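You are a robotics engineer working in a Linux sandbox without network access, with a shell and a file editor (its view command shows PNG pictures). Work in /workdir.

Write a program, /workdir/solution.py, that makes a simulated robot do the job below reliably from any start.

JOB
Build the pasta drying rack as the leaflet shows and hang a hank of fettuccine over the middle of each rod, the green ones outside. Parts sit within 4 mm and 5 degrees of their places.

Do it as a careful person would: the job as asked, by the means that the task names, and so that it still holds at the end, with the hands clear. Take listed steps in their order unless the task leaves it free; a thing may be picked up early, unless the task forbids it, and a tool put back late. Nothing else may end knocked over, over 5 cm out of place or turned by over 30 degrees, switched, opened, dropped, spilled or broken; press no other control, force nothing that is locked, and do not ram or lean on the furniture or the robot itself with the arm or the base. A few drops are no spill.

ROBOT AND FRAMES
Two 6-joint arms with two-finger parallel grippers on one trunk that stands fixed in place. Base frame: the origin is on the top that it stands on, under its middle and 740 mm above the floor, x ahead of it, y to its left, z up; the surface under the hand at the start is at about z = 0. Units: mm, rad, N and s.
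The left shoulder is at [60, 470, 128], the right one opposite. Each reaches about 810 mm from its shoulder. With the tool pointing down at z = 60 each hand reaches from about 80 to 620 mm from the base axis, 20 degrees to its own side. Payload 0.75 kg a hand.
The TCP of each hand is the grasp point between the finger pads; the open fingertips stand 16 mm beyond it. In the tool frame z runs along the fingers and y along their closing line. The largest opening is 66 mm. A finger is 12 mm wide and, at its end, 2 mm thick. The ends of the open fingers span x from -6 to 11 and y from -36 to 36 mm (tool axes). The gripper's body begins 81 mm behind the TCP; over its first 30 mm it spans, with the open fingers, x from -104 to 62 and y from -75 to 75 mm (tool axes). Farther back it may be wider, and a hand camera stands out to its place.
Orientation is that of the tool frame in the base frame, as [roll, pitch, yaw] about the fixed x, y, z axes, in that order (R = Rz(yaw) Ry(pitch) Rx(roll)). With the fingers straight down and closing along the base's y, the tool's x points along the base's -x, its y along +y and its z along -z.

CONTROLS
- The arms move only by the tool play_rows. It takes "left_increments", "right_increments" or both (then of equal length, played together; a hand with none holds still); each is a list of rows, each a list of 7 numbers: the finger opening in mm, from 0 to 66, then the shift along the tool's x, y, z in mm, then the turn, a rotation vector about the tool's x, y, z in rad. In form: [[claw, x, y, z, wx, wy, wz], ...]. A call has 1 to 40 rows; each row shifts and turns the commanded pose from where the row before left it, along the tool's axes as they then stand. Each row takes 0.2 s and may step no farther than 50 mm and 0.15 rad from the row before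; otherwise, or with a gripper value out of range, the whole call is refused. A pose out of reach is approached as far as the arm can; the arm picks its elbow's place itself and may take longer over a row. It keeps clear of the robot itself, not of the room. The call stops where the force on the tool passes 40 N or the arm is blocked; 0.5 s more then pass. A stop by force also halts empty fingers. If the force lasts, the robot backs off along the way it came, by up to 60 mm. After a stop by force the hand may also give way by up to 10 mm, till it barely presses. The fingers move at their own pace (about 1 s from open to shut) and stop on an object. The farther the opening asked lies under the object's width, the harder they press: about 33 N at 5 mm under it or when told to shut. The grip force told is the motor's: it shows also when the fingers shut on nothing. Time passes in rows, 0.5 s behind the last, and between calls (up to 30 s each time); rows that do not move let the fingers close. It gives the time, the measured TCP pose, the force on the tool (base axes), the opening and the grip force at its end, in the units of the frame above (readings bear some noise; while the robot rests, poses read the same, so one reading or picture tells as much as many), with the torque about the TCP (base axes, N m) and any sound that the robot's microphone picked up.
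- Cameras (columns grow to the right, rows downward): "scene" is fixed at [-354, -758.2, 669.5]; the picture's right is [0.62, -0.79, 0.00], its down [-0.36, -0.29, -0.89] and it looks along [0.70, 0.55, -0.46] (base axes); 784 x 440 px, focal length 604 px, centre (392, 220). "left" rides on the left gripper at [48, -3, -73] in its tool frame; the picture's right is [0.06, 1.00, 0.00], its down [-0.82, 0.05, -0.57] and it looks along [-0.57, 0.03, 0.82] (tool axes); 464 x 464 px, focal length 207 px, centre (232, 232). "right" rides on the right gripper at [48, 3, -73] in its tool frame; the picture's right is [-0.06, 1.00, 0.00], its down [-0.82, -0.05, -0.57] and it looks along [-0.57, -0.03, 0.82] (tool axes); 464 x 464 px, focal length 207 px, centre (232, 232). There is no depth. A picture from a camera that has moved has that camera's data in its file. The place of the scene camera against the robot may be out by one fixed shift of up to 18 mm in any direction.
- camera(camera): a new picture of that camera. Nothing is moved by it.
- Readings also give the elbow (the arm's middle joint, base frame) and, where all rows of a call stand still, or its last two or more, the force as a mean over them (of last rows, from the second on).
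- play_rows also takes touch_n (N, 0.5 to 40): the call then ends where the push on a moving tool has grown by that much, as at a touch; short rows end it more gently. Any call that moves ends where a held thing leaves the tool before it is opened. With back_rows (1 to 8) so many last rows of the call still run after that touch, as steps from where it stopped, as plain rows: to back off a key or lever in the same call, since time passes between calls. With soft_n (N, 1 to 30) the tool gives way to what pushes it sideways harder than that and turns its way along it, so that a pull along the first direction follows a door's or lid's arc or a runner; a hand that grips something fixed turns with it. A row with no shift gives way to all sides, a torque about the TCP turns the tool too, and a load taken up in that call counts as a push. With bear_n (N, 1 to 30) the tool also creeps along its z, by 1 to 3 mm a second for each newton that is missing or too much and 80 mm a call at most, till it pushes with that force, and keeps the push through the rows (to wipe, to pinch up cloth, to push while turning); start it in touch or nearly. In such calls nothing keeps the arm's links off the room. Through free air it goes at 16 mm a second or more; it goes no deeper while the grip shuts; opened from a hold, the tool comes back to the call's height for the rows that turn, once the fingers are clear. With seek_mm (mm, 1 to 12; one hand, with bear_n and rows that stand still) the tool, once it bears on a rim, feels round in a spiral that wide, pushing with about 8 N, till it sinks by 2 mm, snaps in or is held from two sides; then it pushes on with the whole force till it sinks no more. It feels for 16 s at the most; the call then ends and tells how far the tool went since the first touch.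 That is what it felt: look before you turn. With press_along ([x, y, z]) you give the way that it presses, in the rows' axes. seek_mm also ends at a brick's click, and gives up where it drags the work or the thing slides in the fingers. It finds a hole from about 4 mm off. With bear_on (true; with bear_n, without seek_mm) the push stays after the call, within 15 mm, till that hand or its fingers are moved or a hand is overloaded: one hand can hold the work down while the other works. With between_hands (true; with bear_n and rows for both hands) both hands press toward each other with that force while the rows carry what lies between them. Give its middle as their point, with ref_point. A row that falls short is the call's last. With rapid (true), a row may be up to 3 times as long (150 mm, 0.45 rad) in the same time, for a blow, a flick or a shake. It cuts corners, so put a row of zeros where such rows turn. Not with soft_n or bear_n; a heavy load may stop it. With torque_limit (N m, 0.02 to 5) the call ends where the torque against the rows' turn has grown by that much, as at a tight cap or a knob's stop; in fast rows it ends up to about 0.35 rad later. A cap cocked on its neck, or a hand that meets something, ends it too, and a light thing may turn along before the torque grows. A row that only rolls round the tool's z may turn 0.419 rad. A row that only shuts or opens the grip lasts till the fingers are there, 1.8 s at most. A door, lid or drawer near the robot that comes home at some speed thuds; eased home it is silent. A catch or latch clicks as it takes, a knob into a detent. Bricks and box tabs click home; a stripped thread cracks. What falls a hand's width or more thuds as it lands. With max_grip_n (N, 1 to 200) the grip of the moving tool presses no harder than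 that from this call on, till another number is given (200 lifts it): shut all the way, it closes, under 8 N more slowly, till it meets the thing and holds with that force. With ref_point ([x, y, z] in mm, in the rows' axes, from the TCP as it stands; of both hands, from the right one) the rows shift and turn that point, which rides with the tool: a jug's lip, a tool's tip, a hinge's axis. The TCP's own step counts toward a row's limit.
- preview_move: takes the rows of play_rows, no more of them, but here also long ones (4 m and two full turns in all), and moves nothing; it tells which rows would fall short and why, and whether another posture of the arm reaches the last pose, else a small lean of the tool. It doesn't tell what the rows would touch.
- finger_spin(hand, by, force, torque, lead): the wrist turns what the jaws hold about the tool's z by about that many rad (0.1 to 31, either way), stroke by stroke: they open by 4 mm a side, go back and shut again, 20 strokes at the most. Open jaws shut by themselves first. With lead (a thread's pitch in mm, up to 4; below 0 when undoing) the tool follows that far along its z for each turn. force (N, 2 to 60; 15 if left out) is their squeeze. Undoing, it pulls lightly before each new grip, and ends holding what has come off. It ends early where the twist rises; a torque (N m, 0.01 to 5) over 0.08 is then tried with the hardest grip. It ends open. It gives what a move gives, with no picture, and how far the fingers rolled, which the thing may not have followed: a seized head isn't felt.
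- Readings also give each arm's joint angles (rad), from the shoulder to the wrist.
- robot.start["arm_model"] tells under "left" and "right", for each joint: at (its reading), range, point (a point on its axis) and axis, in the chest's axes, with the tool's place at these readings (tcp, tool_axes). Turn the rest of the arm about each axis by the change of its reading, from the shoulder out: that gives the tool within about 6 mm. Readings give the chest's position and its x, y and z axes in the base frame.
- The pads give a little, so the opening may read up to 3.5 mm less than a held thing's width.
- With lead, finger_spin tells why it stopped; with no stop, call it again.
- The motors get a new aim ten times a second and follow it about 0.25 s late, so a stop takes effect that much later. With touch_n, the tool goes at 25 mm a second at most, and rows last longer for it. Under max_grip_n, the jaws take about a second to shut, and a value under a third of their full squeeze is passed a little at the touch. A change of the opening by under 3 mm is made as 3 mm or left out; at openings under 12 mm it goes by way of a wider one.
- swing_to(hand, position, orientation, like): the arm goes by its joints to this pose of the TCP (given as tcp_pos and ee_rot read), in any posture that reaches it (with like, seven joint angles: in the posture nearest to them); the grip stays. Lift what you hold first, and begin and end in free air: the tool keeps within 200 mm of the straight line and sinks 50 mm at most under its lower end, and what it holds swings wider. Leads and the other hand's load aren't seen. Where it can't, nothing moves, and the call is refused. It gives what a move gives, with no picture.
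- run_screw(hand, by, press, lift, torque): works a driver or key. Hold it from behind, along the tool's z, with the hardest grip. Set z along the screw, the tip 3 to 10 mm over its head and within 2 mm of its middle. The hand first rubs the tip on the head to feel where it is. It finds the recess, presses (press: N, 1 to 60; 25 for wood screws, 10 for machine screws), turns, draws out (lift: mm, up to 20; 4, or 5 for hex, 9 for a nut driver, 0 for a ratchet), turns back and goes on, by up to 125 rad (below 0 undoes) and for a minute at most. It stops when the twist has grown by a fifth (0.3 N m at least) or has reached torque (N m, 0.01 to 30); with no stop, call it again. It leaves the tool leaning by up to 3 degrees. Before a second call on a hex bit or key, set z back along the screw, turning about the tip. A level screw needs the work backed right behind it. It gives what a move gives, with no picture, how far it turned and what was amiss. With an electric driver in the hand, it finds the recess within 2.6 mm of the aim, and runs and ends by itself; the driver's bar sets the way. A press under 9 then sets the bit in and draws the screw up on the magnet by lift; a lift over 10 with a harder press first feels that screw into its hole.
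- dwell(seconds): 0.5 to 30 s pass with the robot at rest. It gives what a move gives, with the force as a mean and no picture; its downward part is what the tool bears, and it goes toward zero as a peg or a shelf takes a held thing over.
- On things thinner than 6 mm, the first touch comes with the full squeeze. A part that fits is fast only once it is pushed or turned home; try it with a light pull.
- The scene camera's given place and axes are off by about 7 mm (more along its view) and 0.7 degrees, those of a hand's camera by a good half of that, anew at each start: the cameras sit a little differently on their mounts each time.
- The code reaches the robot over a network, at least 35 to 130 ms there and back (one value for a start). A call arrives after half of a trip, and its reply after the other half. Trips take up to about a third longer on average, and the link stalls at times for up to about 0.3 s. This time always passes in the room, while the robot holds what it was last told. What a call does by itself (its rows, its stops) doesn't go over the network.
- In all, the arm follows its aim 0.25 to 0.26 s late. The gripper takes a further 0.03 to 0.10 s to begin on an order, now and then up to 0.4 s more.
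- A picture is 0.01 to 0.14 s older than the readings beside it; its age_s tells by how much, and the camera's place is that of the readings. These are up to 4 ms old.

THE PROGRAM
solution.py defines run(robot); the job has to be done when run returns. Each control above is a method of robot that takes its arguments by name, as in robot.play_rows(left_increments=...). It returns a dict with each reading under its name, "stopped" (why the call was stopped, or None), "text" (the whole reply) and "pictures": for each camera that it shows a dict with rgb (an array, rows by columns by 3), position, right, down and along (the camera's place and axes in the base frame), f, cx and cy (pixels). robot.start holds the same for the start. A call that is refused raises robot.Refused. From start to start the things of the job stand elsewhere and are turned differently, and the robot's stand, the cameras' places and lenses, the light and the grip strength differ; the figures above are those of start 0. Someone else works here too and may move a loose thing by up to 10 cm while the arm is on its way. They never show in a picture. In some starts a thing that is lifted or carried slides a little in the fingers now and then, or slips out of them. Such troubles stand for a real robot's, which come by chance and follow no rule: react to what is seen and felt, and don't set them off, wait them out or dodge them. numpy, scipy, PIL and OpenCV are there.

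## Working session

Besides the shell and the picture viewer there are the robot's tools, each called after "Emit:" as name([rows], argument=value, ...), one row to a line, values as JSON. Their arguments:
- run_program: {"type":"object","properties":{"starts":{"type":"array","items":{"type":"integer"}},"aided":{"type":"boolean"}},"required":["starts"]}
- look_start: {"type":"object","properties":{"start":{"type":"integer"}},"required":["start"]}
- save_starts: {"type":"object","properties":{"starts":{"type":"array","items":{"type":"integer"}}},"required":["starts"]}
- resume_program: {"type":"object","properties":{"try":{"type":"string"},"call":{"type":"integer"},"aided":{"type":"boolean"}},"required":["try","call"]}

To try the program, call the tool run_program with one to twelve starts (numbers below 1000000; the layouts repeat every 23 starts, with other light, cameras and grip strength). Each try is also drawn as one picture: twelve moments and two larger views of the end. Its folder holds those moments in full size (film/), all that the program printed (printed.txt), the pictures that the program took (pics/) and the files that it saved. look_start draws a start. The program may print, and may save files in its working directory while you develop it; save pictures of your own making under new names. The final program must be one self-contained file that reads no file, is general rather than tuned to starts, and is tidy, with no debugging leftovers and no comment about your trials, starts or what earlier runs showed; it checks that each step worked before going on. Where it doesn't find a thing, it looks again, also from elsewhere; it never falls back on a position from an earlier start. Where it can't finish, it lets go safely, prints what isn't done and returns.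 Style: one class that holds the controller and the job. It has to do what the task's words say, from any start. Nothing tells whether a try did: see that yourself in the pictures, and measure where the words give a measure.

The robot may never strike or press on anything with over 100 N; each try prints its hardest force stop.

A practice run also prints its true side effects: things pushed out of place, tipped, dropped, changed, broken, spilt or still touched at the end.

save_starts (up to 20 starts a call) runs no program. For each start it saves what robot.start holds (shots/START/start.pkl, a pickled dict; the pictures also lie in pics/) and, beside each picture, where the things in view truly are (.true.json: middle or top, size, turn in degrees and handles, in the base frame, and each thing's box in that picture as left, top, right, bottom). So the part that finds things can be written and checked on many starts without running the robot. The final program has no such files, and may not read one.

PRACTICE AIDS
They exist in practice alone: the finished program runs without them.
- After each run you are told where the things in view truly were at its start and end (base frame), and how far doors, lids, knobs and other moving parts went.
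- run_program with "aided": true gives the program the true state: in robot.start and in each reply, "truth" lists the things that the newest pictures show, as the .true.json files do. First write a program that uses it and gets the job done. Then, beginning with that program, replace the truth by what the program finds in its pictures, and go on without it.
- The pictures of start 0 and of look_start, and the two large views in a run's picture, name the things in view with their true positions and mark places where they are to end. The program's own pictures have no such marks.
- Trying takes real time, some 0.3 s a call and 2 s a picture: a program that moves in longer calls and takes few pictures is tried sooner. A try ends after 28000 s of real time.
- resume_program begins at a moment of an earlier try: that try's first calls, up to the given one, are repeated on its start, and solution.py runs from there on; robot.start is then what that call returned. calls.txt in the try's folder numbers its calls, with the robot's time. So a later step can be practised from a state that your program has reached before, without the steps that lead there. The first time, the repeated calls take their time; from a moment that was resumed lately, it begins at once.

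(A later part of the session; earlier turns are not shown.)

```bash
cd /workdir; cat src/a_geom.py src/c_xsearch.py
```

```text
"""Builds the pasta drying rack and hangs the fettuccine on it.

The hand cameras do all the measuring: edge models of the parts are fitted to each
picture, and one Kalman filter holds the parts' poses together with the errors of the
arms and of the camera mounts. Units are mm and rad; poses are 4 x 4 matrices, and small
motions are twists (shift, turn).
"""
from itertools import islice, product
from types import SimpleNamespace as Record

import cv2
import numpy as np
from scipy.spatial.transform import Rotation

X, Y, Z = np.eye(3)
DEG = np.pi / 180
norm = np.linalg.norm


# ---------------------------------------------------------------- rigid motions

def rot_x(a):
    c, s = np.cos(a), np.sin(a)
    return np.array([[1, 0, 0], [0, c, -s], [0, s, c]])


def rot_y(a):
    c, s = np.cos(a), np.sin(a)
    return np.array([[c, 0, s], [0, 1, 0], [-s, 0, c]])


def rot_z(a):
    c, s = np.cos(a), np.sin(a)
    return np.array([[c, -s, 0], [s, c, 0], [0, 0, 1]])


def pose(R=np.eye(3), p=(0, 0, 0)):
    T = np.eye(4)
    T[:3, :3], T[:3, 3] = R, p
    return T


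def shift(p):
    return pose(p=p)


def inverse(T):
    return pose(T[:3, :3].T, -T[:3, :3].T @ T[:3, 3])


def apply(T, points):
    return points @ T[:3, :3].T + T[:3, 3]


def motion(twist):
    return pose(Rotation.from_rotvec(twist[3:]).as_matrix(), twist[:3])


def twist_between(A, B):
    D = inverse(A) @ B
    return np.r_[D[:3, 3], Rotation.from_matrix(D[:3, :3]).as_rotvec()]


def adjoint(T):
    R = T[:3, :3]
    return np.block([[R, np.cross(T[:3, 3], R.T).T], [np.zeros((3, 3)), R]])


def unit(v):
    return v / np.maximum(norm(v, axis=-1, keepdims=True), 1e-9)


def level_pose(p, along):
    """The pose at p whose x runs along the given way and whose y is level."""
    x = unit(along)
    y = unit(np.cross(Z, x))
    return pose(np.c_[x, y, np.cross(x, y)], p)


def tilt_of(T):
    return np.arccos(np.clip(T[2, 2], -1, 1))


def spread(T, level, height, tilt, yaw):
    """Covariance, in the axes of pose T, of deviations given in the base's axes."""
    R = np.kron(np.eye(2), T[:3, :3])
    return R.T @ np.diag(np.square([level, level, height, tilt * DEG, tilt * DEG, yaw * DEG])) @ R


# ---------------------------------------------------------------- part models

def box(x, y, z):
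    return np.sort(np.array([x, y, z], float), axis=1).T


def creases(boxes):
    """The edges of a union of axis-parallel boxes."""
    grid = [np.unique(boxes[:, :, a]) for a in range(3)]
    cells = np.stack(np.meshgrid(*[(g[1:] + g[:-1]) / 2 for g in grid], indexing="ij"), -1)[..., None, :]
    full = np.pad(((cells > boxes[:, 0]) & (cells < boxes[:, 1])).all(-1).any(-1), 1).astype(int)
    edges = []
    for a in range(3):
        b, c = (a + 1) % 3, (a + 2) % 3
        f = full.transpose(a, b, c)
        crease = (f[:, 1:, 1:] + f[:, 1:, :-1] + f[:, :-1, 1:] + f[:, :-1, :-1]) % 2
        change = np.diff(crease, axis=0)
        for j, k in zip(*np.nonzero(crease.any(0))):
            for ends in zip(np.flatnonzero(change[:, j, k] > 0), np.flatnonzero(change[:, j, k] < 0)):
                edge = np.zeros((2, 3))
                edge[:, a], edge[:, b], edge[:, c] = grid[a][list(ends)], grid[b][j], grid[c][k]
                edges.append(edge)
    return np.array(edges)


def prism(profile, x0, x1, caps=(-X, X), smooth=True):
    """Edges of a (y, z) profile drawn out along x, as (ends, face normals, smooth)."""
    step = np.diff(profile, axis=0)
    normals = unit(np.c_[np.zeros(len(step)), step[:, 1], -step[:, 0]])
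    edges = []
    for i, normal in enumerate(normals):
        if i or np.allclose(profile[0], profile[-1]):
            edges.append(([[x0, *profile[i]], [x1, *profile[i]]], [normals[i - 1], normal], smooth))
        for x, face in zip((x0, x1), caps):
            edges.append(([[x, *profile[i]], [x, *profile[i + 1]]], [normal, face], False))
    return edges


def circle(radius, start=0.0, end=360.0, sides=16):
    angles = np.linspace(start, end, sides + 1) * DEG
    return radius * np.c_[np.cos(angles), np.sin(angles)]


def model(boxes, edges=None, convex=True):
    """A shape: boxes that fill it, and the edges that a camera may see of it."""
    boxes = np.array(boxes)
    if edges is None:
        edges, convex = [(edge, [Z, -Z], False) for edge in creases(boxes)], False
    ends, normals, smooth = (np.array(column) for column in zip(*edges))
    return Record(boxes=boxes, ends=ends.astype(float), normals=normals, smooth=smooth, convex=convex,
                  radius=norm(np.abs(boxes).max((0, 1))), girth=np.median(np.ptp(boxes, axis=(0, 1))))


POST_X = 95.0
NOTCH_Y = (-80.0, -30.0, 30.0, 80.0)
HANK_ARCH = 46.0
BOARD = np.array([box((-125, 125), (-75, 75), (-12, 12))])


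def base_model(hole=11.3):
    z, y = (-12, 12), (-hole, hole)
    boxes = [box((-POST_X + hole, POST_X - hole), (-75, 75), z), box((-125, 125), (-75, 75), (-12, -8))]
    for s in (1, -1):
        boxes += [box((-125, 125), (s * hole, s * 75), z), box((s * (POST_X + hole), s * 125), (-75, 75), z)]
    return model(boxes)


def square(half, z):
    """The rim of a square hole in a level face."""
    return [([(out + along) * half + Z * z, (out - along) * half + Z * z], [Z * np.sign(z)] * 2, False)
            for out, along in ((X, Y), (-X, Y), (Y, X), (-Y, X))]


def post_model(tenon=6.9, shoulder=69.0, half=10.95):
    return model([box((-half, half), (-half, half), (-97, shoulder)), box((-tenon, tenon), (-tenon, tenon), (60, 97))])


def bar_model(hole=7.35, notch=6.35, depth=11.9, lip=2.1, flare=2.0, inner=30.1, outer=80.3, side=11.9, low=-12.6, end=98.0):
    floor, top = 13 - depth, []
    boxes = [box((-side, side), (s * hole, s * end), (low, floor)) for s in (1, -1)]
    boxes += [box((s * hole, s * side), (-hole, hole), (low, 13)) for s in (1, -1)]
    for y in (outer, inner, -inner, -outer):
        wall = np.array([(notch + flare, 13), (notch, 13 - lip), (notch, floor)])
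        top += [*(wall + [y, 0]), *(wall[::-1] * [-1, 1] + [y, 0])]
    for s in (1, -1):
        for inset, z in ((notch, 13 - lip), (notch + flare, 13)):
            spans = (hole, inner - inset), (inner + inset, outer - inset), (outer + inset, end)
            boxes += [box((-side, side), (s * y0, s * y1), (floor, z)) for y0, y1 in spans]
    profile = np.array([(end, low), (end, 13), *top, (-end, 13), (-end, low), (end, low)])
    edges = prism(profile, -side, side, smooth=False) + square(hole, 13) + square(hole, low)
    return model(boxes, edges, convex=False)


def rod_model(shaft=6.0, neck=111.0, knob=9.0, end=118.8):
    edges = prism(circle(shaft, sides=32), -neck, neck, caps=())
    boxes = [box((-neck, neck), (-6, 6), (-6, 6))]
    for s in (1, -1):
        edges += prism(circle(knob, sides=12), s * neck, s * end, caps=(0 * X, s * X))
        boxes.append(box((s * neck, s * 121), (-9, 9), (-9, 9)))
    return model(boxes, edges)


def hank_model(bend=9.1, half=24.7):
    leg = np.array([(13.0, -49), (9.6, 17)])
    profile = np.vstack([leg, circle(bend, 4, 176, 6) + [0, 55 - bend], leg[::-1] * [-1, 1]])
    boxes = [box((-25, 25), (-w, w), z) for w, z in ((10, (10, 55)), (12, (-25, 10)), (14, (-55, -25)))]
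    return model(boxes, prism(profile, -half, half))


def tray_model(length, width, top, fittings, rim=9.0, foot=2.5, corner=16.0):
    """A tray is fitted by its outline alone: the rim's far sides and the foot's near ones."""
    x, y = length / 2, width / 2
    edges = []
    for out, along, reach, span in ((X, Y, x, y), (-X, Y, x, y), (Y, X, y, x), (-Y, X, y, x)):
        side = np.outer((-1, 1), along * (span - corner))
        face = unit(out * rim - Z * foot)
        edges.append((side + out * reach + Z * (rim - top / 2), [face, Z], True))
        edges.append((side + out * (reach - foot) - Z * top / 2, [face, -Z], True))
    boxes = [box((-x, x), (-y, y), (0, 4))] + fittings
    for s in (1, -1):
        boxes += [box((s * (x - 6), s * x), (-y, y), (0, rim)), box((-x, x), (s * (y - 6), s * y), (0, rim))]
    return model(np.array(boxes) - Z * top / 2, edges)


ROD_TRAY_FITTINGS = ([box((x - 5, x + 5), (-115, 54), (4, 16)) for x in (-95, 95)]
                     + [box((x - 17, x + 17), (75, 109), (4, 22)) for x in (-20, 75)])
PASTA_TRAY_FITTINGS = [box((42, 78), (y - 9, y + 9), (4, 24)) for y in (-90, -30, 30, 90)]
MODELS = {"base": base_model(), "post": post_model(), "bar": bar_model(), "rod": rod_model(),
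          "yellow hank": hank_model(), "green hank": hank_model(),
          "rod tray": tray_model(270, 250, 22, ROD_TRAY_FITTINGS),
          "pasta tray": tray_model(250, 250, 24, PASTA_TRAY_FITTINGS),
          "leaflet": model([box((-210, 210), (-0.5, 0.5), (-153, 153))])}
MODEL_ERRORS = {"yellow hank": (0.5, 0.006), "green hank": (0.5, 0.006), "rod tray": (1.5, 0.012),
                "pasta tray": (1.5, 0.012), "leaflet": (4.0, 0.03)}

# The places that a tray's fittings have for the parts, in the tray's axes.
KITS = {"rod tray": [("rod", (0, y, 11)) for y in (-95, -52, -9, 34)] + [("post", (x, 92, 90)) for x in (-20, 75)],
        "pasta tray": [("bar", (x, 0, 5)) for x in (-88, -28)] + [("green hank", (60, y, 47)) for y in (-90, 30)]
                      + [("yellow hank", (60, y, 47)) for y in (-30, 90)]}


def fence(x, y, height):
    """A solid that keeps the arms out of a part of the room."""
    return np.array([box(x, y, (-100, height))]), np.eye(4)


WALLS = [fence((700, 900), (-900, 900), 900), fence((-900, 900), (635, 900), 900)]


def hidden(boxes, eye, points):
    """Which of the points one of the boxes hides from the eye."""
    ray = points - eye
    ray = np.where(np.abs(ray) < 1e-9, 1e-9, ray)[:, None]
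    t0, t1 = (boxes[:, 0] + 0.05 - eye) / ray, (boxes[:, 1] - 0.05 - eye) / ray
    enter, leave = np.minimum(t0, t1).max(-1), np.maximum(t0, t1).min(-1)
    return ((enter < leave) & (leave > 0) & (enter < 1)).any(1)


def distance(boxes, points):
    """Signed distance of each point from the nearest of the boxes."""
    d = np.maximum(boxes[:, 0] - points[:, None], points[:, None] - boxes[:, 1])
    return (norm(np.maximum(d, 0), axis=-1) + np.minimum(d.max(-1), 0)).min(1)


# ---------------------------------------------------------------- searching

# Each colour as a line in the plane of (log red/green, log green/blue), along which light moves it.
TINTS = {"wood": [(0.07, 0.36), (0.33, 0.53), (0.55, 1.0)], "red": [(0.24, 0.17), (0.56, 0.55)],
         "yellow": [(0.02, 0.45), (0.18, 0.68), (0.42, 1.15)], "leaf": [(-0.15, 0.65), (0.02, 0.92)],
         "green": [(-0.2, 0.45), (-0.04, 0.15)], "blue": [(-0.3, -0.27), (-0.03, -0.04)],
         "white": [(0.02, 0.04), (0.12, 0.22)]}


def outline(tint, half, rests, flips=(np.eye(3),), middle=0.0):
    """What the search knows of a thing: its colour, the cuboid round it, the (turn, height) in which it can
    rest, and the turns that map the cuboid, but not the thing, onto itself."""
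    half = np.array(half, float)
    points, along, faces = [], [], []
    for a, b, c in ((0, 1, 2), (1, 2, 0), (2, 0, 1)):
        count = int(np.clip(half[a] / 12, 1, 7))
        for t in (np.arange(count) + 0.5) / count * 2 - 1:
            for u, v in ((1, 1), (1, -1), (-1, 1), (-1, -1)):
                axis = np.eye(3)
                points.append((t * axis[a] + u * axis[b] + v * axis[c]) * half)
                along.append(axis[a])
                faces.append([u * axis[b], v * axis[c]])
    inner = np.stack(np.meshgrid(*[np.linspace(-0.8, 0.8, int(np.clip(h / 20, 2, 5))) * h if h > 20 else [0]
                                   for h in half]), -1).reshape(-1, 3)
    return Record(tint=tint, half=half, rests=rests, flips=flips, points=np.array(points) + middle * Z,
                  along=np.array(along), faces=np.array(faces), inner=inner + middle * Z)


SURE = 0.97
LEVEL = np.eye(3)
HANK_RESTS = [(LEVEL, 55), (rot_x(np.pi / 2), 12), (rot_y(np.pi / 2), 25)]
OUTLINES = {
    "base": outline("pale", (125, 75, 12), [(LEVEL, 12)]),
    "rod tray": outline("green", (134, 124, 4.5), [(LEVEL, 11)], middle=-6.5),
    "pasta tray": outline("blue", (124, 124, 4.5), [(LEVEL, 12)], middle=-7.5),
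    "leaflet": outline("white", (210, 0.5, 153), [(rot_x(-30 * DEG), 133)]),
    "post": outline("wood", (11, 11, 95), [(LEVEL, 97), (rot_x(np.pi / 2), 11)], (LEVEL, rot_x(np.pi))),
    "bar": outline("red", (12, 98, 13), [(LEVEL, 13)], [rot_y(a * np.pi / 2) for a in range(4)]),
    "rod": outline("pale", (121, 5, 5), [(LEVEL, 9)]),
    "yellow hank": outline("yellow", (25, 10, 53), HANK_RESTS, (LEVEL, rot_x(np.pi))),
    "green hank": outline("leaf", (25, 10, 53), HANK_RESTS, (LEVEL, rot_x(np.pi)))}


def tint_map(view, tint):
    """How well each pixel has the tint. "Pale" is wood that is brighter than the table;
    it turns yellow where it is overexposed."""
    grid = np.stack(np.meshgrid(*[np.arange(-0.6, 1.6, 0.02)] * 2, indexing="ij"), -1)
    near = {name: np.exp(-norm(grid[:, :, None] - np.vstack([np.linspace(a, b, 12) for a, b in zip(line, line[1:])]),
                               axis=-1).min(-1) / 0.025) for name, line in TINTS.items()}
    level = np.log(cv2.GaussianBlur(view.image, (0, 0), 0.8) + 8)
    cell = np.clip(np.rint((0.6 - np.diff(level, axis=2)) / 0.02), 0, len(grid) - 1).astype(int)
    light = level[..., 1] - np.median(level[view.depth > 0, 1]) - 0.05

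    def share(name):
        return (near[name] / (sum(near.values()) + np.exp(-8)))[cell[..., 0], cell[..., 1]]

    if tint == "pale":
        found = (share("wood") + share("yellow") * (view.image[..., 0] > 245)) * np.clip(light / 0.5, 0, 1)
    else:
        found = share(tint) * (np.clip(light / 0.2, 0, 1) if tint == "white" else 1)
    return (found * (view.depth > 0)).astype(np.float32)


def corners_of(lo, hi):
    return np.stack(np.meshgrid(*zip(lo, hi)), -1).reshape(-1, 3)


def unexplained(view, solids):
    """Zero on the narrow boxes of the (boxes, pose) solids, and along the edges of the broad ones."""
    mask = np.ones(view.depth.shape, np.float32)
    for boxes, T in solids:
        for lo, hi in boxes:
            corners = apply(inverse(view.eye.pose) @ T, corners_of(lo, hi))
            if corners[:, 2].min() > 5:
                pixels = np.rint(project(view, corners)).astype(np.int32)
                cv2.polylines(mask, pixels[[(a, a | b) for a in range(8) for b in (1, 2, 4)], :], False, 0, 3)
                if np.median(hi - lo) < 55:
                    cv2.fillConvexPoly(mask, cv2.convexHull(pixels), 0)
    return mask


def clues(view, kind, solids, tint=None, faint=0.17):
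    """The maps by which the search scores a view: the tint, its slopes and the edges that are not faint."""
    mask, tint = unexplained(view, solids), tint_map(view, tint or OUTLINES[kind].tint)
    rim = cv2.erode(mask * (view.depth > 0), np.ones((3, 3)))
    slopes = [cv2.Sobel(tint, -1, *order, scale=2.5 / 8) * rim for order in ((1, 0), (0, 1))]
    edges = np.clip(view.maps[0].astype(np.float32) - faint, 0, 0.2) * 2.5 * rim
    scales = [Record(slopes=np.array([cv2.GaussianBlur(m, (0, 0), blur) * blur for m in slopes], np.float16),
                     edges=np.array([cv2.GaussianBlur(m, (0, 0), 0.8 * blur) * blur for m in edges], np.float16))
              for blur in (4.0, 1.5)]
    return Record(view=view, tint=cv2.GaussianBlur(tint * mask, (0, 0), 1.5), scales=scales,
                  weight=0.4 + 0.6 * mask, back=inverse(view.eye.pose))


def in_batches(score):
    """Has a function score many poses a few at a time, which bounds the memory that it takes."""
    def batched(kind, sights, poses, *more):
        return np.concatenate([score(kind, sights, poses[i:i + 1000], *more) for i in range(0, len(poses), 1000)])
    return batched


@in_batches
def tint_score(kind, sights, poses):
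    """How much of a thing's inside has its tint, for each of many poses."""
    total, count = 0, 0.35 * len(OUTLINES[kind].inner)
    for sight in sights:
        M = (sight.back @ poses).astype(np.float32)
        points = OUTLINES[kind].inner.astype(np.float32) @ M[:, :3, :3].transpose(0, 2, 1) + M[:, None, :3, 3]
        seen = in_view(sight.view, points)
        total = total + (seen * lookup(sight.view, sight.tint, project(sight.view, points))).sum(1)
        count = count + seen.sum(1)
    return total / count


@in_batches
def outline_score(kind, sights, poses, scale):
    """How well a thing's outline lies on edges that have its tint inside, for each of many poses."""
    form = OUTLINES[kind]
    total, count = 0, 0.25 * len(form.points)
    for sight in sights:
        view, maps, M = sight.view, sight.scales[scale], sight.back @ poses
        R, p = M[:, :3, :3].transpose(0, 2, 1), M[:, None, :3, 3]
        eye = -(p @ M[:, :3, :3])[:, 0]
        facing = np.einsum("nfi,ki->knf", form.faces, eye) > np.einsum("nfi,ni->nf", form.faces, form.points)
        k, n = np.nonzero(facing[..., 0] != facing[..., 1])
        points, along = (form.points @ R + p)[k, n], (form.along @ R)[k, n]
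        seen = in_view(view, points)
        k, points, along = k[seen], points[seen], along[seen]
        pixels = project(view, points)
        normals = unit(project(view, points + along) - pixels)[:, ::-1] * [-1, 1]
        normals *= np.sign((normals * (project(view, p[k, 0]) - pixels)).sum(1))[:, None]
        inward = (lookup(view, maps.slopes, pixels, slice(None)).T * normals).sum(1)
        evidence = 2 * lookup(view, maps.edges, pixels, direction_bins(normals)) + inward
        total = total + np.bincount(k, evidence, len(M))
        count = count + np.bincount(k, lookup(view, sight.weight, pixels), len(M))
    return total / count + 0.4 * tint_score(kind, sights, poses)


def motions(twists):
    T = np.tile(np.eye(4), (len(twists), 1, 1))
    T[:, :3, :3], T[:, :3, 3] = Rotation.from_rotvec(twists[:, 3:]).as_matrix(), twists[:, :3]
    return T


def heights_under(points, solids, ceiling, margin):
    """The height, at each point of the table, of the solids within the margin that stay under the ceiling."""
    tops = [apply(T, corners_of(lo - margin * (1 - abs(T[2, :3])), hi + margin * (1 - abs(T[2, :3]))))
            for boxes, T in solids for lo, hi in boxes]
    relief = np.zeros((1000, 1000), np.float32)
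    for corners in sorted(tops, key=lambda corners: corners[:, 2].max()):
        if corners[:, 2].max() < ceiling:
            cv2.fillConvexPoly(relief, cv2.convexHull((corners[:, :2] / 2 + 500).astype(np.int32)), corners[:, 2].max())
    cells = np.clip(points / 2 + 500, 0, 999).astype(np.int16)
    return relief[cells[..., 1], cells[..., 0]]


def resting_poses(kind, rest, middle, reach, solids, random, count=60000):
    """Random poses within `reach` of a place, in which a thing's long axis rests on the table and the solids."""
    turn, height = rest
    half = OUTLINES[kind].half
    at = np.c_[middle[:2] + random.uniform(-1, 1, (count, 2)) * reach, np.full(count, height)]
    poses = motions(np.c_[at, np.outer(random.uniform(-np.pi, np.pi, count), Z)]) @ pose(turn)
    axis, stations = poses[:, :3, half.argmax()], np.linspace(-1, 1, 12) * half.max()
    under = np.vstack([heights_under(at[some, None, :2] + axis[some, None, :2] * stations[:, None], solids, ceiling, half.min() / 2)
                       for ceiling, some in zip((10, 45, 250), np.split(np.arange(count), 3))])
    lift, slope = np.zeros((2, count))
    for a, b in product(range(6), range(6, 12)):
        rise = (under[:, b] - under[:, a]) / (stations[b] - stations[a])
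        there = under[:, a] - rise * stations[a]
        lift, slope = np.maximum(there, lift), np.where(there > lift, rise, slope)
    poses[:, :3, :3] = Rotation.from_rotvec(np.cross(axis, Z) * np.arctan(slope)[:, None]).as_matrix() @ poses[:, :3, :3]
    poses[:, 2, 3] += lift
    return poses


def aslant(kind, poses, random):
    """The poses tilted and raised at random, as if the thing lay on something unknown."""
    slant = random.random((len(poses), 1))
    tilt = random.normal(size=(len(poses), 3)) * [1, 1, 0] * slant * 20 / OUTLINES[kind].half.max()
    poses = poses.copy()
    poses[:, :3, :3] = Rotation.from_rotvec(tilt).as_matrix() @ poses[:, :3, :3]
    poses[:, 2, 3] += 40 * slant[:, 0] * random.random(len(poses))
    return poses


def leaders(kind, poses, scores, count):
    """The poses with the best scores, but only one for each place and direction."""
    poses = poses[np.argsort(-scores)]
    axis = poses[:, :3, OUTLINES[kind].half.argmax()]
    cells = np.c_[poses[:, :3, 3] // 25, np.rint(4 * axis * np.sign(axis[:, :1] + 1e-9))]
    return poses[np.sort(np.unique(cells, axis=0, return_index=True)[1])[:count]]


def climb(kind, sights, poses, normal, random, count=3):
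    """Climbs from the most promising of the poses, if a plane's normal is given only by sliding and
    turning in that plane; gives the best few that differ."""
    half = OUTLINES[kind].half
    steps = np.r_[3 + 0.06 * half, np.minimum(6 / np.maximum(np.roll(half, 1), np.roll(half, 2)), 0.25)]
    poses = poses[np.argsort(-tint_score(kind, sights, poses) - 0.2 * random.random(len(poses)))[:10000]]
    scores = outline_score(kind, sights, poses, 0)
    for stage in range(14):
        poses = leaders(kind, poses, scores, int(300 * 0.7 ** stage) + 50)
        size = (len(poses), 16, 6)
        twists = random.normal(size=size) * steps * 0.85 ** stage * (random.random(size) < 0.6)
        twists[:, 0] = 0
        if normal is not None:
            up = (normal @ poses[:, :3, :3])[:, None]
            twists[..., :3] -= up * (twists[..., :3] * up).sum(-1, keepdims=True)
            twists[..., 3:] = up * (twists[..., 3:] * up).sum(-1, keepdims=True)
        tries = poses[:, None] @ motions(twists.reshape(-1, 6)).reshape(-1, 16, 4, 4)
        scores = outline_score(kind, sights, tries.reshape(-1, 4, 4), int(stage > 6)).reshape(-1, 16)
        poses, scores = tries[np.arange(len(tries)), scores.argmax(1)], scores.max(1)
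    found = []
    for T in poses[np.argsort(-scores)]:
        if all(norm(T[:3, 3] - U[:3, 3]) > 8 or abs(T[:3, half.argmax()] @ U[:3, half.argmax()]) < 0.98 for U in found):
            found.append(T)
    return found[:count]


def refine(kind, sights, T, solids):
    """Fits a thing's model to all the views at once, and tells how well they bear it out."""
    floor = np.diag(np.repeat([0.7, 0.01], 3) ** 2)
    for level in (3.0, 1.5, 0.6):
        doubt = np.diag(np.repeat([level, level / 70], 3) ** 2)
        fits = [fit for s in sights if (fit := fit_edges(s.view, MODELS[kind], s.back @ T, doubt,
                                                        [(boxes, s.back @ U) for boxes, U in solids]))]
        information, evidence = np.linalg.inv(4 * doubt), np.zeros(6)
        for fit in fits:
            damping = np.linalg.inv(np.eye(6) + fit.information @ floor)
            information, evidence = information + damping @ fit.information, evidence + damping @ fit.evidence
        T = T @ motion(np.linalg.solve(information, evidence))
    quality = sum(fit.quality * fit.count for fit in fits) / (sum(fit.count for fit in fits) + 8)
    return Record(pose=T, quality=quality, support=sum((fit.agree - 0.55).sum() for fit in fits),
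                  merit=quality + 0.4 * min(outline_score(kind, sights, T[None], 1)[0], 1))


def edge_score(kind, sights, T):
    """How well the edges of a thing's model lie on edges."""
    total = 0
    for sight in sights:
        points, along, _ = edge_samples(sight.view, MODELS[kind], sight.back @ T, spacing=3.0)
        pixels, normals, _ = pixel_frames(sight.view, sight.back @ T, points, along)
        total += (lookup(sight.view, sight.view.maps[0], pixels, direction_bins(normals)) - 0.2).sum()
    return total


def slides(kind, T, step):
    """Poses along a thing's long axis."""
    return [T @ shift(by * np.eye(3)[OUTLINES[kind].half.argmax()]) for by in np.arange(-90, 91, step)]


def search_between_pads(kind, view, last, pads, random):
    """The best pose for a part that has slid and turned between the fingers' pads."""
    def slid(twist):
        return pads @ motion(twist) @ inverse(pads) @ last

    sights, size = [clues(view, kind, [])], np.array([20, 0, 20, 0, 0.45, 0])
    twists = random.normal(size=(2500, 6)) * size
    for stage in range(3):
        best = np.array(sorted(twists, key=lambda twist: -edge_score(kind, sights, slid(twist)))[:12])
        twists = np.vstack([best, np.repeat(best, 40, 0) + random.normal(size=(480, 6)) * size * 0.2 * 0.5 ** stage])
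    turned = max((refine(kind, sights, slid(twist), []) for twist in best), key=lambda fit: fit.support)
    return max((refine(kind, sights, T, []) for T in slides(kind, turned.pose, 5)), key=lambda fit: fit.quality)


def search(kind, views, solids, last, reach, random):
    """The best pose for a thing within `reach` of its last one, which has the benefit of the doubt.
    A post that lies catches the light, and has to be told from the grain of the base."""
    form = OUTLINES[kind]
    upright = [clues(view, kind, solids) for view in views]
    lying = [clues(view, kind, solids, "pale", 0.3) for view in views] if kind == "post" else upright

    def verify(T, benefit):
        sights = upright if abs(T[2, 2]) > 0.7 else lying
        fit = max((refine(kind, sights, T @ pose(R), solids) for R in form.flips),
                  key=lambda fit: fit.support * (1 + 0.2 * fit.pose[2, 2]))
        fit.benefit = benefit
        fit.merit += benefit or 0.4 * min(tint_score(kind, sights, fit.pose[None])[0] / 0.1 - 1, 0)
        return fit

    starts = [last]
    for rest in form.rests if reach else ():
        poses = resting_poses(kind, rest, last[:3, 3], reach, solids if kind in FITS else [], random)
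        starts += climb(kind, lying if rest[1] < 30 else upright, poses, Z, random, 8)
        if kind in FITS and rest[1] < 30:
            starts += climb(kind, lying, aslant(kind, poses, random), None, random, 8)
    best = max((verify(T, 0.1 * (T is last)) for T in starts), key=lambda fit: fit.merit)
    slid = verify(max(slides(kind, best.pose, 1.5), key=lambda T: edge_score(kind, upright, T)), best.benefit)
    return slid if slid.merit > best.merit + 0.02 else best


def search_tray(kind, view, near, random):
    """The best pose for a tray in one view from a camera whose own pose is but roughly known,
    turned so that its parts fit best."""
    sights = [clues(view, kind, [])]
    part_sights = {name: [clues(view, name, [])] for name in dict(KITS[kind])}
    level, starts = resting_poses(kind, OUTLINES[kind].rests[0], near, 220, [], random), []
    for _ in range(3):
        starts += climb(kind, sights, shift(-10 * Z) @ aslant(kind, level, random), None, random, 2)
    fits = [refine(kind, sights, T @ pose(rot_z(turn * np.pi / 2)), []) for T in starts for turn in range(4)]
    for fit in fits:
        fit.kind = kind
        fit.kit = np.mean([refine(name, part_sights[name], fit.pose @ shift(at), []).merit for name, at in KITS[kind]])
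        fit.merit *= tilt_of(fit.pose) < 12 * DEG
    return max(fits, key=lambda fit: fit.merit + fit.kit)
```

```bash
cd /workdir; cat src/d_core.py
```

```text
# ---------------------------------------------------------------- the job

class Trouble(Exception):
    """A step did not go as it should."""


class RackBuilder:
    """Holds the estimate of the scene, drives the arms and does the job."""

    OFFSET_SD = np.array([1.3, 0.8, 0.8, 2.7, 2.2, 3.5]) * DEG
    FLEX = np.array([0, 0, 0, 8, 8, 0]) / 1000
    FLEX_SD = np.array([0, 1.5, 3, 8, 8, 0]) / 1000
    SLACK_SD = np.array([0.002, 0.002, 0.002, 0.004, 0.003, 0.004])
    MOUNT_SD = np.array([3.5, 4, 5, 0.005, 0.005, 0.005])
    SAG = np.array([0, 2.2, 2.6, 9.7, 1.7, 0]) / 1000
    FRICTION = np.array([2.2, 3.8, 2.8, 2.2, 3.6, 2.6]) / 1000
    LOAD_FRICTION = np.array([0, 1.2, 1.2, 0, 0, 0]) / 1000
    REVERSAL = np.array([0.7, 2, 2.5, 3, 3, 3]) / 1000

    def __init__(self, robot):
        self.robot = robot
        self.random = np.random.default_rng(0)
        self.hands = [self.make_hand(name, robot.start) for name in ("left", "right")]
        self.read(robot.start)
        for hand in self.hands:
            hand.aim = hand.measured_at = hand.reading
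            hand.command = hand.reading - 0.75 * self.SAG * gravity_torques(hand.shoulder, hand.reading)
        self.clear_estimate()

    def make_hand(self, name, start):
        joints = start["arm_model"][name]
        sign = np.sign(joints["axis"][0][2])
        return Record(name=name, shoulder=np.add(start["chest position"], joints["point"][1]),
                      signs=np.array([sign, 1, 1, sign, 1, sign]), claw=66.0, load=None, grip=None, focus=0 * Z,
                      given_mount=inverse(self.reported_pose(name, start)) @ camera_pose(start["pictures"][name]),
                      way=np.zeros(6), rest=np.zeros(6))

    def other(self, hand):
        return self.hands[hand is self.hands[0]]

    # ------------------------------------------------------------ the estimate

    def clear_estimate(self):
        """Knows nothing of the scene. Till it is surveyed, the hands stay high and away from the back."""
        self.covariance = np.zeros((0, 0))
        for hand in self.hands:
            hand.errors, hand.mount = np.outer((0, 1, 0), self.FLEX), hand.given_mount
            hand.slot = self.add_states(np.diag(np.r_[self.OFFSET_SD, self.FLEX_SD, self.SLACK_SD, self.MOUNT_SD] ** 2))
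        self.eyes = [Record(pose=np.eye(4), slot=self.add_states(np.zeros((6, 6)))) for _ in range(4)]
        self.parts, self.steps, self.base, self.target = [], [], None, None
        self.floor, self.fences = 200.0, WALLS + [fence((520, 900), (-900, 900), 330)]

    def add_states(self, covariance):
        n = len(self.covariance)
        self.covariance = np.pad(self.covariance, (0, len(covariance)))
        self.covariance[n:, n:] = covariance
        return np.arange(n, len(self.covariance))

    def add_part(self, kind, T, covariance, ground=None):
        part = Record(kind=kind, shape=MODELS[kind], holder=None, seat=None, quality=None, lost=False, finder=None,
                      searches=0, failures=0, bad_grips=[], slot=self.add_states(np.zeros((6, 6))))
        self.parts.append(part)
        self.reset(part, T, covariance, ground=ground)
        return part

    def reset(self, part, T, covariance, holder=None, ground=None):
        """Starts a part's estimate anew at pose T, fixed to a hand, to another part or to the room."""
        if part.holder:
            part.holder.load = None
        if part.seat:
            part.seat.part = None
        if holder:
            holder.load = part
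        part.holder, part.ground, part.seat, part.doubts, part.lift = holder, ground, None, 0, LIFT
        part.pose = inverse(self.frame(part)) @ T
        self.transform(part.slot, np.zeros((6, 6)), covariance)

    def transform(self, slot, J, noise):
        """Maps the errors of six states by J and adds noise to them."""
        self.covariance[slot] = J @ self.covariance[slot]
        self.covariance[:, slot] = self.covariance[:, slot] @ J.T
        self.covariance[np.ix_(slot, slot)] += noise

    def loosen(self, part, covariance):
        self.transform(part.slot, np.eye(6), covariance)

    def jostle(self):
        """Allows for the rack having been nudged, and for its parts having shifted within their play."""
        self.loosen(self.base, spread(self.base.pose, 0.6, 0, 0, 0.15))
        for part in self.parts:
            if part.seat:
                fit, home = FITS[part.kind], part.seat.home
                pivot = adjoint(shift(fit.pivot))
                part.pose = home @ motion(0.85 * twist_between(home, part.pose))
                self.transform(part.slot, 0.85 * np.eye(6), 0.28 * pivot @ fit.slack @ pivot.T)

    @staticmethod
    def reported_pose(name, reply):
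        return pose(Rotation.from_euler("xyz", reply[name + "_ee_rot"]).as_matrix(), reply[name + "_tcp_pos"])

    def read(self, reply):
        """Takes from a reply the fingers' openings, and the joint angles that give the tools' poses."""
        for hand in self.hands:
            hand.width = reply[hand.name + "_gripper_width"]
            q = np.delete(reply[hand.name + "_joint angles"], 2) * hand.signs
            for _ in range(2):
                T = forward(hand.shoulder, q)
                q = q + np.linalg.solve(tool_twists(hand.shoulder, q), twist_between(T, self.reported_pose(hand.name, reply)))
            hand.reading = q

    @staticmethod
    def slack_kept(hand, q):
        """The share of each joint's slack, as last measured, that still holds in posture q."""
        return np.exp(-np.abs(q - hand.measured_at) / 0.3 - norm(q - hand.measured_at) / 0.8)

    def age_slack(self, hand):
        keep = 0.97 * self.slack_kept(hand, hand.reading)
        hand.errors[2] *= keep
        self.transform(hand.slot[12:18], np.diag(keep), np.diag((1 - keep ** 2) * self.SLACK_SD ** 2))
        hand.measured_at = hand.reading

    def joint_error(self, hand, q):
        return (hand.errors[0] + hand.errors[1] * gravity_torques(hand.shoulder, q)
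                + hand.errors[2] * self.slack_kept(hand, q))

    def joints(self, hand):
        return hand.reading + self.joint_error(hand, hand.reading)

    def tool(self, hand):
        return forward(hand.shoulder, self.joints(hand))

    def camera(self, hand):
        return self.tool(hand) @ hand.mount

    def frame(self, part):
        return self.tool(part.holder) if part.holder else self.where(part.ground) if part.ground else np.eye(4)

    def where(self, part):
        return self.frame(part) @ part.pose

    def tool_jacobian(self, hand):
        twists = joint_twists(hand.shoulder, self.joints(hand))
        J = np.zeros((6, len(self.covariance)))
        J[:, hand.slot[:18]] = np.hstack([twists, twists * gravity_torques(hand.shoulder, hand.reading), twists])
        return J

    def camera_jacobian(self, hand):
        J = self.tool_jacobian(hand)
        J[:, hand.slot[18:]] = adjoint(self.camera(hand))
        return J

    def part_jacobian(self, part):
        J = (self.tool_jacobian(part.holder) if part.holder else self.part_jacobian(part.ground) if part.ground
             else np.zeros((6, len(self.covariance))))
        J[:, part.slot] = adjoint(self.where(part))
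        return J

    def sight_jacobian(self, hand, part):
        """How the states move a part, in its own axes, against a hand's camera."""
        return adjoint(inverse(self.where(part))) @ (self.part_jacobian(part) - self.camera_jacobian(hand))

    def update(self, A, fit, floor):
        """Kalman update by an edge fit; A maps the states to the fitted twist."""
        damping = np.linalg.inv(np.eye(6) + fit.information @ floor)
        information, evidence = damping @ fit.information, damping @ fit.evidence
        PA = self.covariance @ A.T
        gain = PA @ np.linalg.inv(np.eye(6) + information @ A @ PA)
        step = gain @ evidence
        self.covariance -= gain @ information @ PA.T
        self.covariance = (self.covariance + self.covariance.T) / 2
        for hand in self.hands:
            hand.errors += step[hand.slot[:18]].reshape(3, 6)
            hand.mount = hand.mount @ motion(step[hand.slot[18:]])
        for thing in self.parts + self.eyes:
            thing.pose = thing.pose @ motion(step[thing.slot])

    def add_eye(self, hand):
        """Keeps a camera's present pose among the states, so that later pictures correct it too."""
        eye = Record(pose=self.camera(hand), slot=self.eyes.pop(0).slot)
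        J = adjoint(inverse(eye.pose)) @ self.camera_jacobian(hand)
        self.covariance[eye.slot] = J @ self.covariance
        self.covariance[:, eye.slot] = self.covariance @ J.T
        self.eyes.append(eye)
        return eye

    # ------------------------------------------------------------ looking

    def mask_robot(self, view, hand):
        """Marks in the view's depth image what the hand's own fingers and the other arm hide."""
        balls = moved(inverse(view.eye.pose), self.arm_balls(self.other(hand)))
        cells = np.stack(np.meshgrid(*[np.arange(1.5, n, 4) for n in view.size]), -1)
        rays = unit(np.dstack([(cells - view.centre) / view.f, np.ones(cells.shape[:2])])).astype(np.float32)
        along = rays @ balls[:, :3].T.astype(np.float32)
        inside = np.square(balls[:, 3] + 1) + np.square(along) - np.square(balls[:, :3]).sum(1)
        reach = np.where((inside > 0) & (along > 0), along - np.sqrt(np.abs(inside)), np.inf).min(-1)
        depth = cv2.erode((reach * rays[..., 2]).astype(np.float32), np.ones((2, 2)))
        view.depth = cv2.resize(depth, tuple(view.size.tolist()), interpolation=cv2.INTER_NEAREST)
        for hull in FINGER_HULLS:
            for side in (1, -1):
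                points = apply(inverse(hand.mount), (hull + Y * hand.width / 2) * [1, side, 1])
                outline = cv2.convexHull(np.rint(project(view, points)).astype(np.int32))
                cv2.fillConvexPoly(view.depth, outline, 0)
                cv2.polylines(view.depth, [outline], True, 0, 5)
        rail = project(view, apply(inverse(hand.mount), np.array([17.0, 0, -75])))
        view.depth[max(int(rail[1]) - 12, 380):] = 0

    def fit_fingers(self, view, hand):
        """Finds where the camera sits on the hand from the outline of the empty fingers."""
        ends = FINGER_EDGES + Y * hand.width / 2
        shape = model([box((0, 1), (0, 1), (0, 1))], [(e, [Z, -Z], False) for e in np.vstack([ends, ends * [1, -1, 1]])])
        M = inverse(hand.mount)
        A = np.zeros((6, len(self.covariance)))
        A[:, hand.slot[18:]] = -adjoint(hand.mount)
        fit = fit_edges(view, shape, M, A @ self.covariance @ A.T)
        if fit and fit.quality > 0.5:
            self.update(A, fit, np.diag([0.3, 0.1, 0.3, 0.003, 0.003, 0.003]) ** 2)

    def occluders(self, part, camera):
        back = inverse(camera)
        T = self.where(part)
        solids = []
        for thing in self.parts:
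            if thing is not part and not thing.lost:
                U = self.where(thing)
                sight, at = T[:3, 3] - camera[:3, 3], U[:3, 3] - camera[:3, 3]
                aside = at - sight * np.clip(at @ sight / (sight @ sight), 0, 1)
                if norm(aside) < thing.shape.radius + part.shape.radius:
                    solids.append((thing.shape.boxes, back @ U))
        return solids

    def leeway(self, part, far=False):
        """How a part may have moved unseen: slid down or turned in the fingers, slid along its rod,
        or been nudged where it lies."""
        if part.holder:
            J, down = adjoint(inverse(part.pose) @ shift(8 * Z)), np.r_[self.tool(part.holder)[2, :3] * [1, 0, 1], 0 * Z]
            slide = np.diag(np.square([2.5, 0.5, 2.5, 1.5 * DEG, (15 if far else 5) * DEG, DEG]))
            return J @ (slide + np.outer(down, down) * (13 if far else 4) ** 2) @ J.T
        if part.seat and part.kind.endswith("hank"):
            return np.diag(np.square([9, 2, 1, 2 * DEG, DEG, DEG]))
        if part.kind not in FITS:
            return spread(self.where(part), 5, 0, 0, 2)
        return spread(self.where(part), 4, 2, 2.5, 3)

    def measure(self, view, hand, part):
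        """Fits one part to a view and, if the fit is good, updates the estimate by it. A part
        that is held or fits poorly is fitted again as if it had moved."""
        camera, A = self.camera(hand), self.sight_jacobian(hand, part)
        M, doubt, others = inverse(camera) @ self.where(part), A @ self.covariance @ A.T, self.occluders(part, camera)
        vague = np.trace(doubt[:3, :3]) > 14 ** 2
        fit = None if vague and part.kind in FITS else fit_edges(view, part.shape, M, doubt, others)
        if fit is None or fit.count < (30 if vague else 12):
            return
        leeways = ([self.leeway(part), self.leeway(part, far=True)] if part.holder
                   else [self.leeway(part)] if fit.quality < 0.75 and fit.count >= 30 else [])
        for leeway in leeways:
            again = fit.quality < 0.9 and fit_edges(view, part.shape, M, doubt + leeway, others)
            if again and again.quality - 0.006 * again.surprise > max(fit.quality + (0.07 if part.holder else 0.14), 0.62):
                self.loosen(part, leeway)
                fit = again
        view.fits.append((part, fit))
        if fit.edges > 1:
            part.quality = np.average([fit.quality, 0.75], weights=[fit.count, 15])
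            part.doubts = 0 if fit.quality > 0.7 else part.doubts + (fit.quality < 0.5 and fit.count >= 25)
        if fit.quality >= 0.55:
            sight = apply(M, fit.points).mean(0) @ M[:3, :3]
            level, turn = MODEL_ERRORS.get(part.kind, (0.1, 0.001))
            floor = np.diag(np.repeat([level, turn], 3) ** 2)
            floor[:3, :3] += np.outer(sight, sight) * (0.05 if part.holder is hand else 0.25 / part.shape.girth) ** 2
            self.update(A, fit, floor)

    def look(self, hand, calibrate=False):
        """Takes a picture with a hand's camera and fits all known parts to it, sure ones first."""
        view = make_view(self.robot.camera(camera=hand.name)["pictures"][hand.name])
        for either in self.hands:
            self.age_slack(either)
        if calibrate:
            self.fit_fingers(view, hand)
        view.eye = self.add_eye(hand)
        self.mask_robot(view, hand)
        for part in self.parts:
            part.quality = None
            if part.holder:
                self.loosen(part, np.diag(np.repeat([0.1, 0.001], 3) ** 2))
        self.measure_all(view, hand, self.parts)
        if hand.load and (hand.load.quality or 1) < 0.58 and hand.load.doubts < 5:
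            self.search_in_hand(view, hand)
        return view

    def search_in_hand(self, view, hand):
        """Looks for a held part that has slid or turned far between the fingers; the step must then be planned anew."""
        part = hand.load
        found = search_between_pads(part.kind, view, self.where(part), self.tool(hand) @ shift(8 * Z), self.random)
        if found.quality > 0.68:
            self.reset(part, found.pose, self.leeway(part), hand)
            self.measure(view, hand, part)
        else:
            part.doubts += 1
        raise Trouble(f"the {part.kind} has shifted in the fingers")

    def measure_all(self, view, hand, parts):
        """Till the base has tied the two arms' frames together, each hand measures only what it has found."""
        for part in sorted(parts, key=lambda part: (part.doubts, part.kind != "base", -part.shape.radius)):
            known = self.steps or (part.ground or part).finder is hand
            if known and not part.lost and norm((self.where(part) - view.eye.pose)[:3, 3]) < 520:
                self.measure(view, hand, part)

    # ------------------------------------------------------------ clearance

    def arm_balls(self, hand):
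        q = self.joints(hand)
        return np.vstack([link_balls(hand.shoulder, q), foot_balls(hand.shoulder),
                          moved(forward(hand.shoulder, q), gripper_balls(hand.width))])

    def solids(self, but=()):
        return self.fences + [(part.shape.boxes, self.where(part)) for part in self.parts
                              if not part.lost and all(part is not other for other in but)]

    def clearance_test(self, hand, opening, solids, carried=None, alone=False):
        """A function that gives the arm's least gap to the room in a posture."""
        own = gripper_balls(opening)
        if carried is not None:
            own = np.vstack([own, carried])
        robot = np.vstack([TRUNK_BALLS, foot_balls(self.other(hand).shoulder) if alone else self.arm_balls(self.other(hand))])
        foot = foot_balls(hand.shoulder)

        def gap(q):
            tool = moved(forward(hand.shoulder, q), own)
            balls = np.vstack([tool, link_balls(hand.shoulder, q)])
            return min(gap_to_solids(balls, solids), (tool[:, 2] - tool[:, 3]).min() - self.floor,
                       gap_between(balls, robot) - 12, gap_between(tool, foot))
        return gap

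    def clearance_now(self, hand):
        load = hand.load
        return self.clearance_test(hand, max(hand.claw, hand.width), self.solids(but=[load]),
                                   moved(load.pose, part_balls(load.shape)) if load else None)

    def route(self, hand, goal):
        """A collision-free way in joint space from where the arm is to the goal, or None."""
        start, gap = self.joints(hand), self.clearance_now(hand)
        reach = np.array([550, 550, 400, 200, 220, 120])
        ends = [(q, min(gap(q), 22) - 2) for q in (start, goal)]
        known = {}

        def free(a, b):
            key = a.tobytes() + b.tobytes()
            if key not in known:
                path = np.linspace(a, b, int(norm((b - a) * reach) / 18) + 2)
                order = np.argsort(np.arange(len(path)) * 0.618 % 1)
                known[key] = all(gap(q) > min([20] + [g + 0.12 * norm((q - end) * reach) for end, g in ends])
                                 for q in path[order])
            return known[key]

        def raised(q, by):
            straight_up = solve(hand.shoulder, shift(400 * by * Z) @ forward(hand.shoulder, q))
            return [q] if not by else [up for up in (straight_up, q - by * np.eye(6)[1]) if up is not None]

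        lifts = (0, 0.1, 0.2, 0.35, 0.5, 0.7)
        for a, b in sorted(((a, b) for a in lifts for b in lifts), key=sum):
            for first in raised(start, a):
                for last in raised(goal, b):
                    if free(start, first) and free(last, goal) and free(first, last):
                        return [first, last, goal]
        for _ in range(300):
            first, last = (np.clip(q + self.random.normal(size=6) * 0.3 - 0.3 * np.eye(6)[1], JOINT_LOW, JOINT_HIGH)
                           for q in (start, goal))
            if free(start, first) and free(last, goal) and free(first, last):
                return [first, last, goal]
        return None

    # ------------------------------------------------------------ moving

    def play(self, hand, commands, **options):
        """Sends joint commands, one a row, as the tool's steps between them."""
        for i in range(0, len(commands), 40):
            poses = [forward(hand.shoulder, q) for q in [hand.command, *commands[i:i + 40]]]
            rows = [[float(hand.claw), *twist_between(A, B).tolist()] for A, B in zip(poses, poses[1:])]
            reply = self.robot.play_rows(**{hand.name + "_increments": rows}, **options)
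            hand.command = np.array(commands[i:i + 40][-1])
            self.read(reply)
            if reply["stopped"] or "out of reach" in reply["text"]:
                hand.command = hand.aim = hand.reading
                raise Trouble(f"the {hand.name} arm was stopped: {reply['stopped'] or 'out of reach'}")
            if hand.load and not hand.claw and not self.grips(hand):
                raise Trouble(f"the {hand.load.kind} has left the {hand.name} hand")

    @staticmethod
    def grips(hand):
        return -5 < hand.width - hand.grip.width < 4

    def lead(self, hand, q):
        """How far the command must be ahead of the joints, against their sag and friction."""
        torque = gravity_torques(hand.shoulder, q)
        return (self.FRICTION + self.LOAD_FRICTION * np.abs(torque)) * hand.way - self.SAG * torque

    def follow(self, hand, path, pace, free=True):
        """Moves through true joint angles at `pace` mm a row. What the arm falls short by in
        free air is added to the next commands."""
        corners, way_length = [hand.command], norm(path[-1] - self.joints(hand))
        for q in path:
            wanted = q - self.joint_error(hand, q)
            hand.rest = hand.rest * np.exp(-norm(wanted + hand.rest - hand.aim) / 0.7)
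            hand.way = np.clip(hand.way + (wanted + hand.rest - hand.aim) / self.REVERSAL, -1, 1)
            hand.aim = wanted + hand.rest
            corners.append(hand.aim + self.lead(hand, wanted))
        fine = np.vstack([np.linspace(a, b, int(np.abs(b - a).max() / 0.03) + 2) for a, b in zip(corners, corners[1:])])
        poses = [forward(hand.shoulder, q) for q in fine]
        steps = [twist_between(A, B) for A, B in zip(poses, poses[1:])]
        length = np.r_[0, np.cumsum([max(norm(s[:3]), 300 * norm(s[3:]), 200 * np.abs(dq).max(), 1e-9)
                                     for s, dq in zip(steps, np.diff(fine, axis=0))])]
        rows = int(length[-1] / pace) + 1
        strides = np.r_[0.35, 0.7, np.ones(rows - 1), 0.6, 0.3] if rows > 2 else np.ones(rows)
        marks = np.cumsum(strides) / strides.sum() * length[-1]
        self.play(hand, np.array([np.interp(marks, length, column) for column in fine.T]).T)
        if free:
            tip = shift(apply(hand.load.pose, hand.focus) if hand.load else 0 * Z)
            twists = adjoint(inverse(tip)) @ tool_twists(hand.shoulder, wanted)
            miss = np.clip(twists @ (wanted - hand.reading), *np.outer((-1, 1), np.repeat([6, 0.02], 3)))
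            hand.rest = hand.rest + np.linalg.solve(twists, miss * np.repeat([0.45 if way_length > 0.15 else 0.75, 0.2], 3))

    def travel(self, hand, goal):
        """Moves to a posture by a clear way; tells whether there is one."""
        path = self.route(hand, goal)
        if path:
            self.follow(hand, path, 30 if hand.load else 40)
        return bool(path)

    def glide(self, hand, T, pace=14.0, free=True):
        """Moves the tool in a straight line to pose T."""
        start = self.tool(hand)
        twist = twist_between(start, T)
        count = int(norm(twist[:3]) / 15) + 1
        path = [solve(hand.shoulder, start @ motion(twist * (i + 1) / count), 0.04) for i in range(count)]
        if path[-1] is None:
            raise Trouble(f"the {hand.name} arm cannot reach its aim")
        self.follow(hand, [q for q in path if q is not None], pace, free)

    def settle(self, hand, T, tolerance, tries=3):
        """Glides to T and corrects until the tool is within the tolerance. If it stays short
        of T, the fingertips have met something, and it eases off."""
        rest = hand.rest
        for _ in range(tries):
            self.glide(hand, T)
            miss = twist_between(T, self.tool(hand))
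            if norm(miss[:3]) < tolerance and norm(miss[3:]) < DEG:
                return
        if miss[2] < -tolerance:
            hand.rest = rest
            self.glide(hand, T @ shift((miss[2] - 1.5) * Z), free=False)

    def set_fingers(self, hand, opening, **options):
        hand.claw = opening
        self.play(hand, [hand.command], **options)

    def withdraw(self, hand, height):
        """Takes a hand out of the work as far as the way is clear: an empty one backwards,
        and then straight up to that height."""
        gap, T, path = self.clearance_now(hand), self.tool(hand), []
        least = min(gap(self.joints(hand)), 4) - 2
        for step, count in ((-10 * T[:3, 2], 0 if hand.load or least >= 2 else 4), (10 * Z, 30)):
            for _ in range(count):
                q = solve(hand.shoulder, shift(step) @ T)
                if q is None or gap(q) < least or T[2, 3] > height:
                    break
                T = shift(step) @ T
                path.append(q)
        if path:
            self.follow(hand, path, 16)

    # ------------------------------------------------------------ the two arms

    @staticmethod
    def swept_balls(hand, postures, opening=66.0):
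        return np.vstack([np.vstack([link_balls(hand.shoulder, q), moved(forward(hand.shoulder, q), gripper_balls(opening))])
                          for q in postures])

    def park(self, hand):
        q = np.array([-0.25 * np.sign(hand.shoulder[1]), -0.55, 1.75, 0, 1.5, 0])
        if norm(self.joints(hand) - q) > 0.15 and not self.travel(hand, q):
            raise Trouble(f"the {hand.name} arm cannot get out of the way")

    def make_way(self, hand, postures):
        """Parks the other arm if it stands near any of this arm's coming postures."""
        if gap_between(self.swept_balls(hand, postures), self.arm_balls(self.other(hand))) < 25:
            self.park(self.other(hand))

    def go(self, hand, q):
        """Travels to a posture, with the other arm parked first if it bars the way."""
        self.make_way(hand, [q])
        if not self.travel(hand, q):
            self.park(self.other(hand))
            if not self.travel(hand, q):
                raise Trouble(f"there is no clear way for the {hand.name} arm")
```

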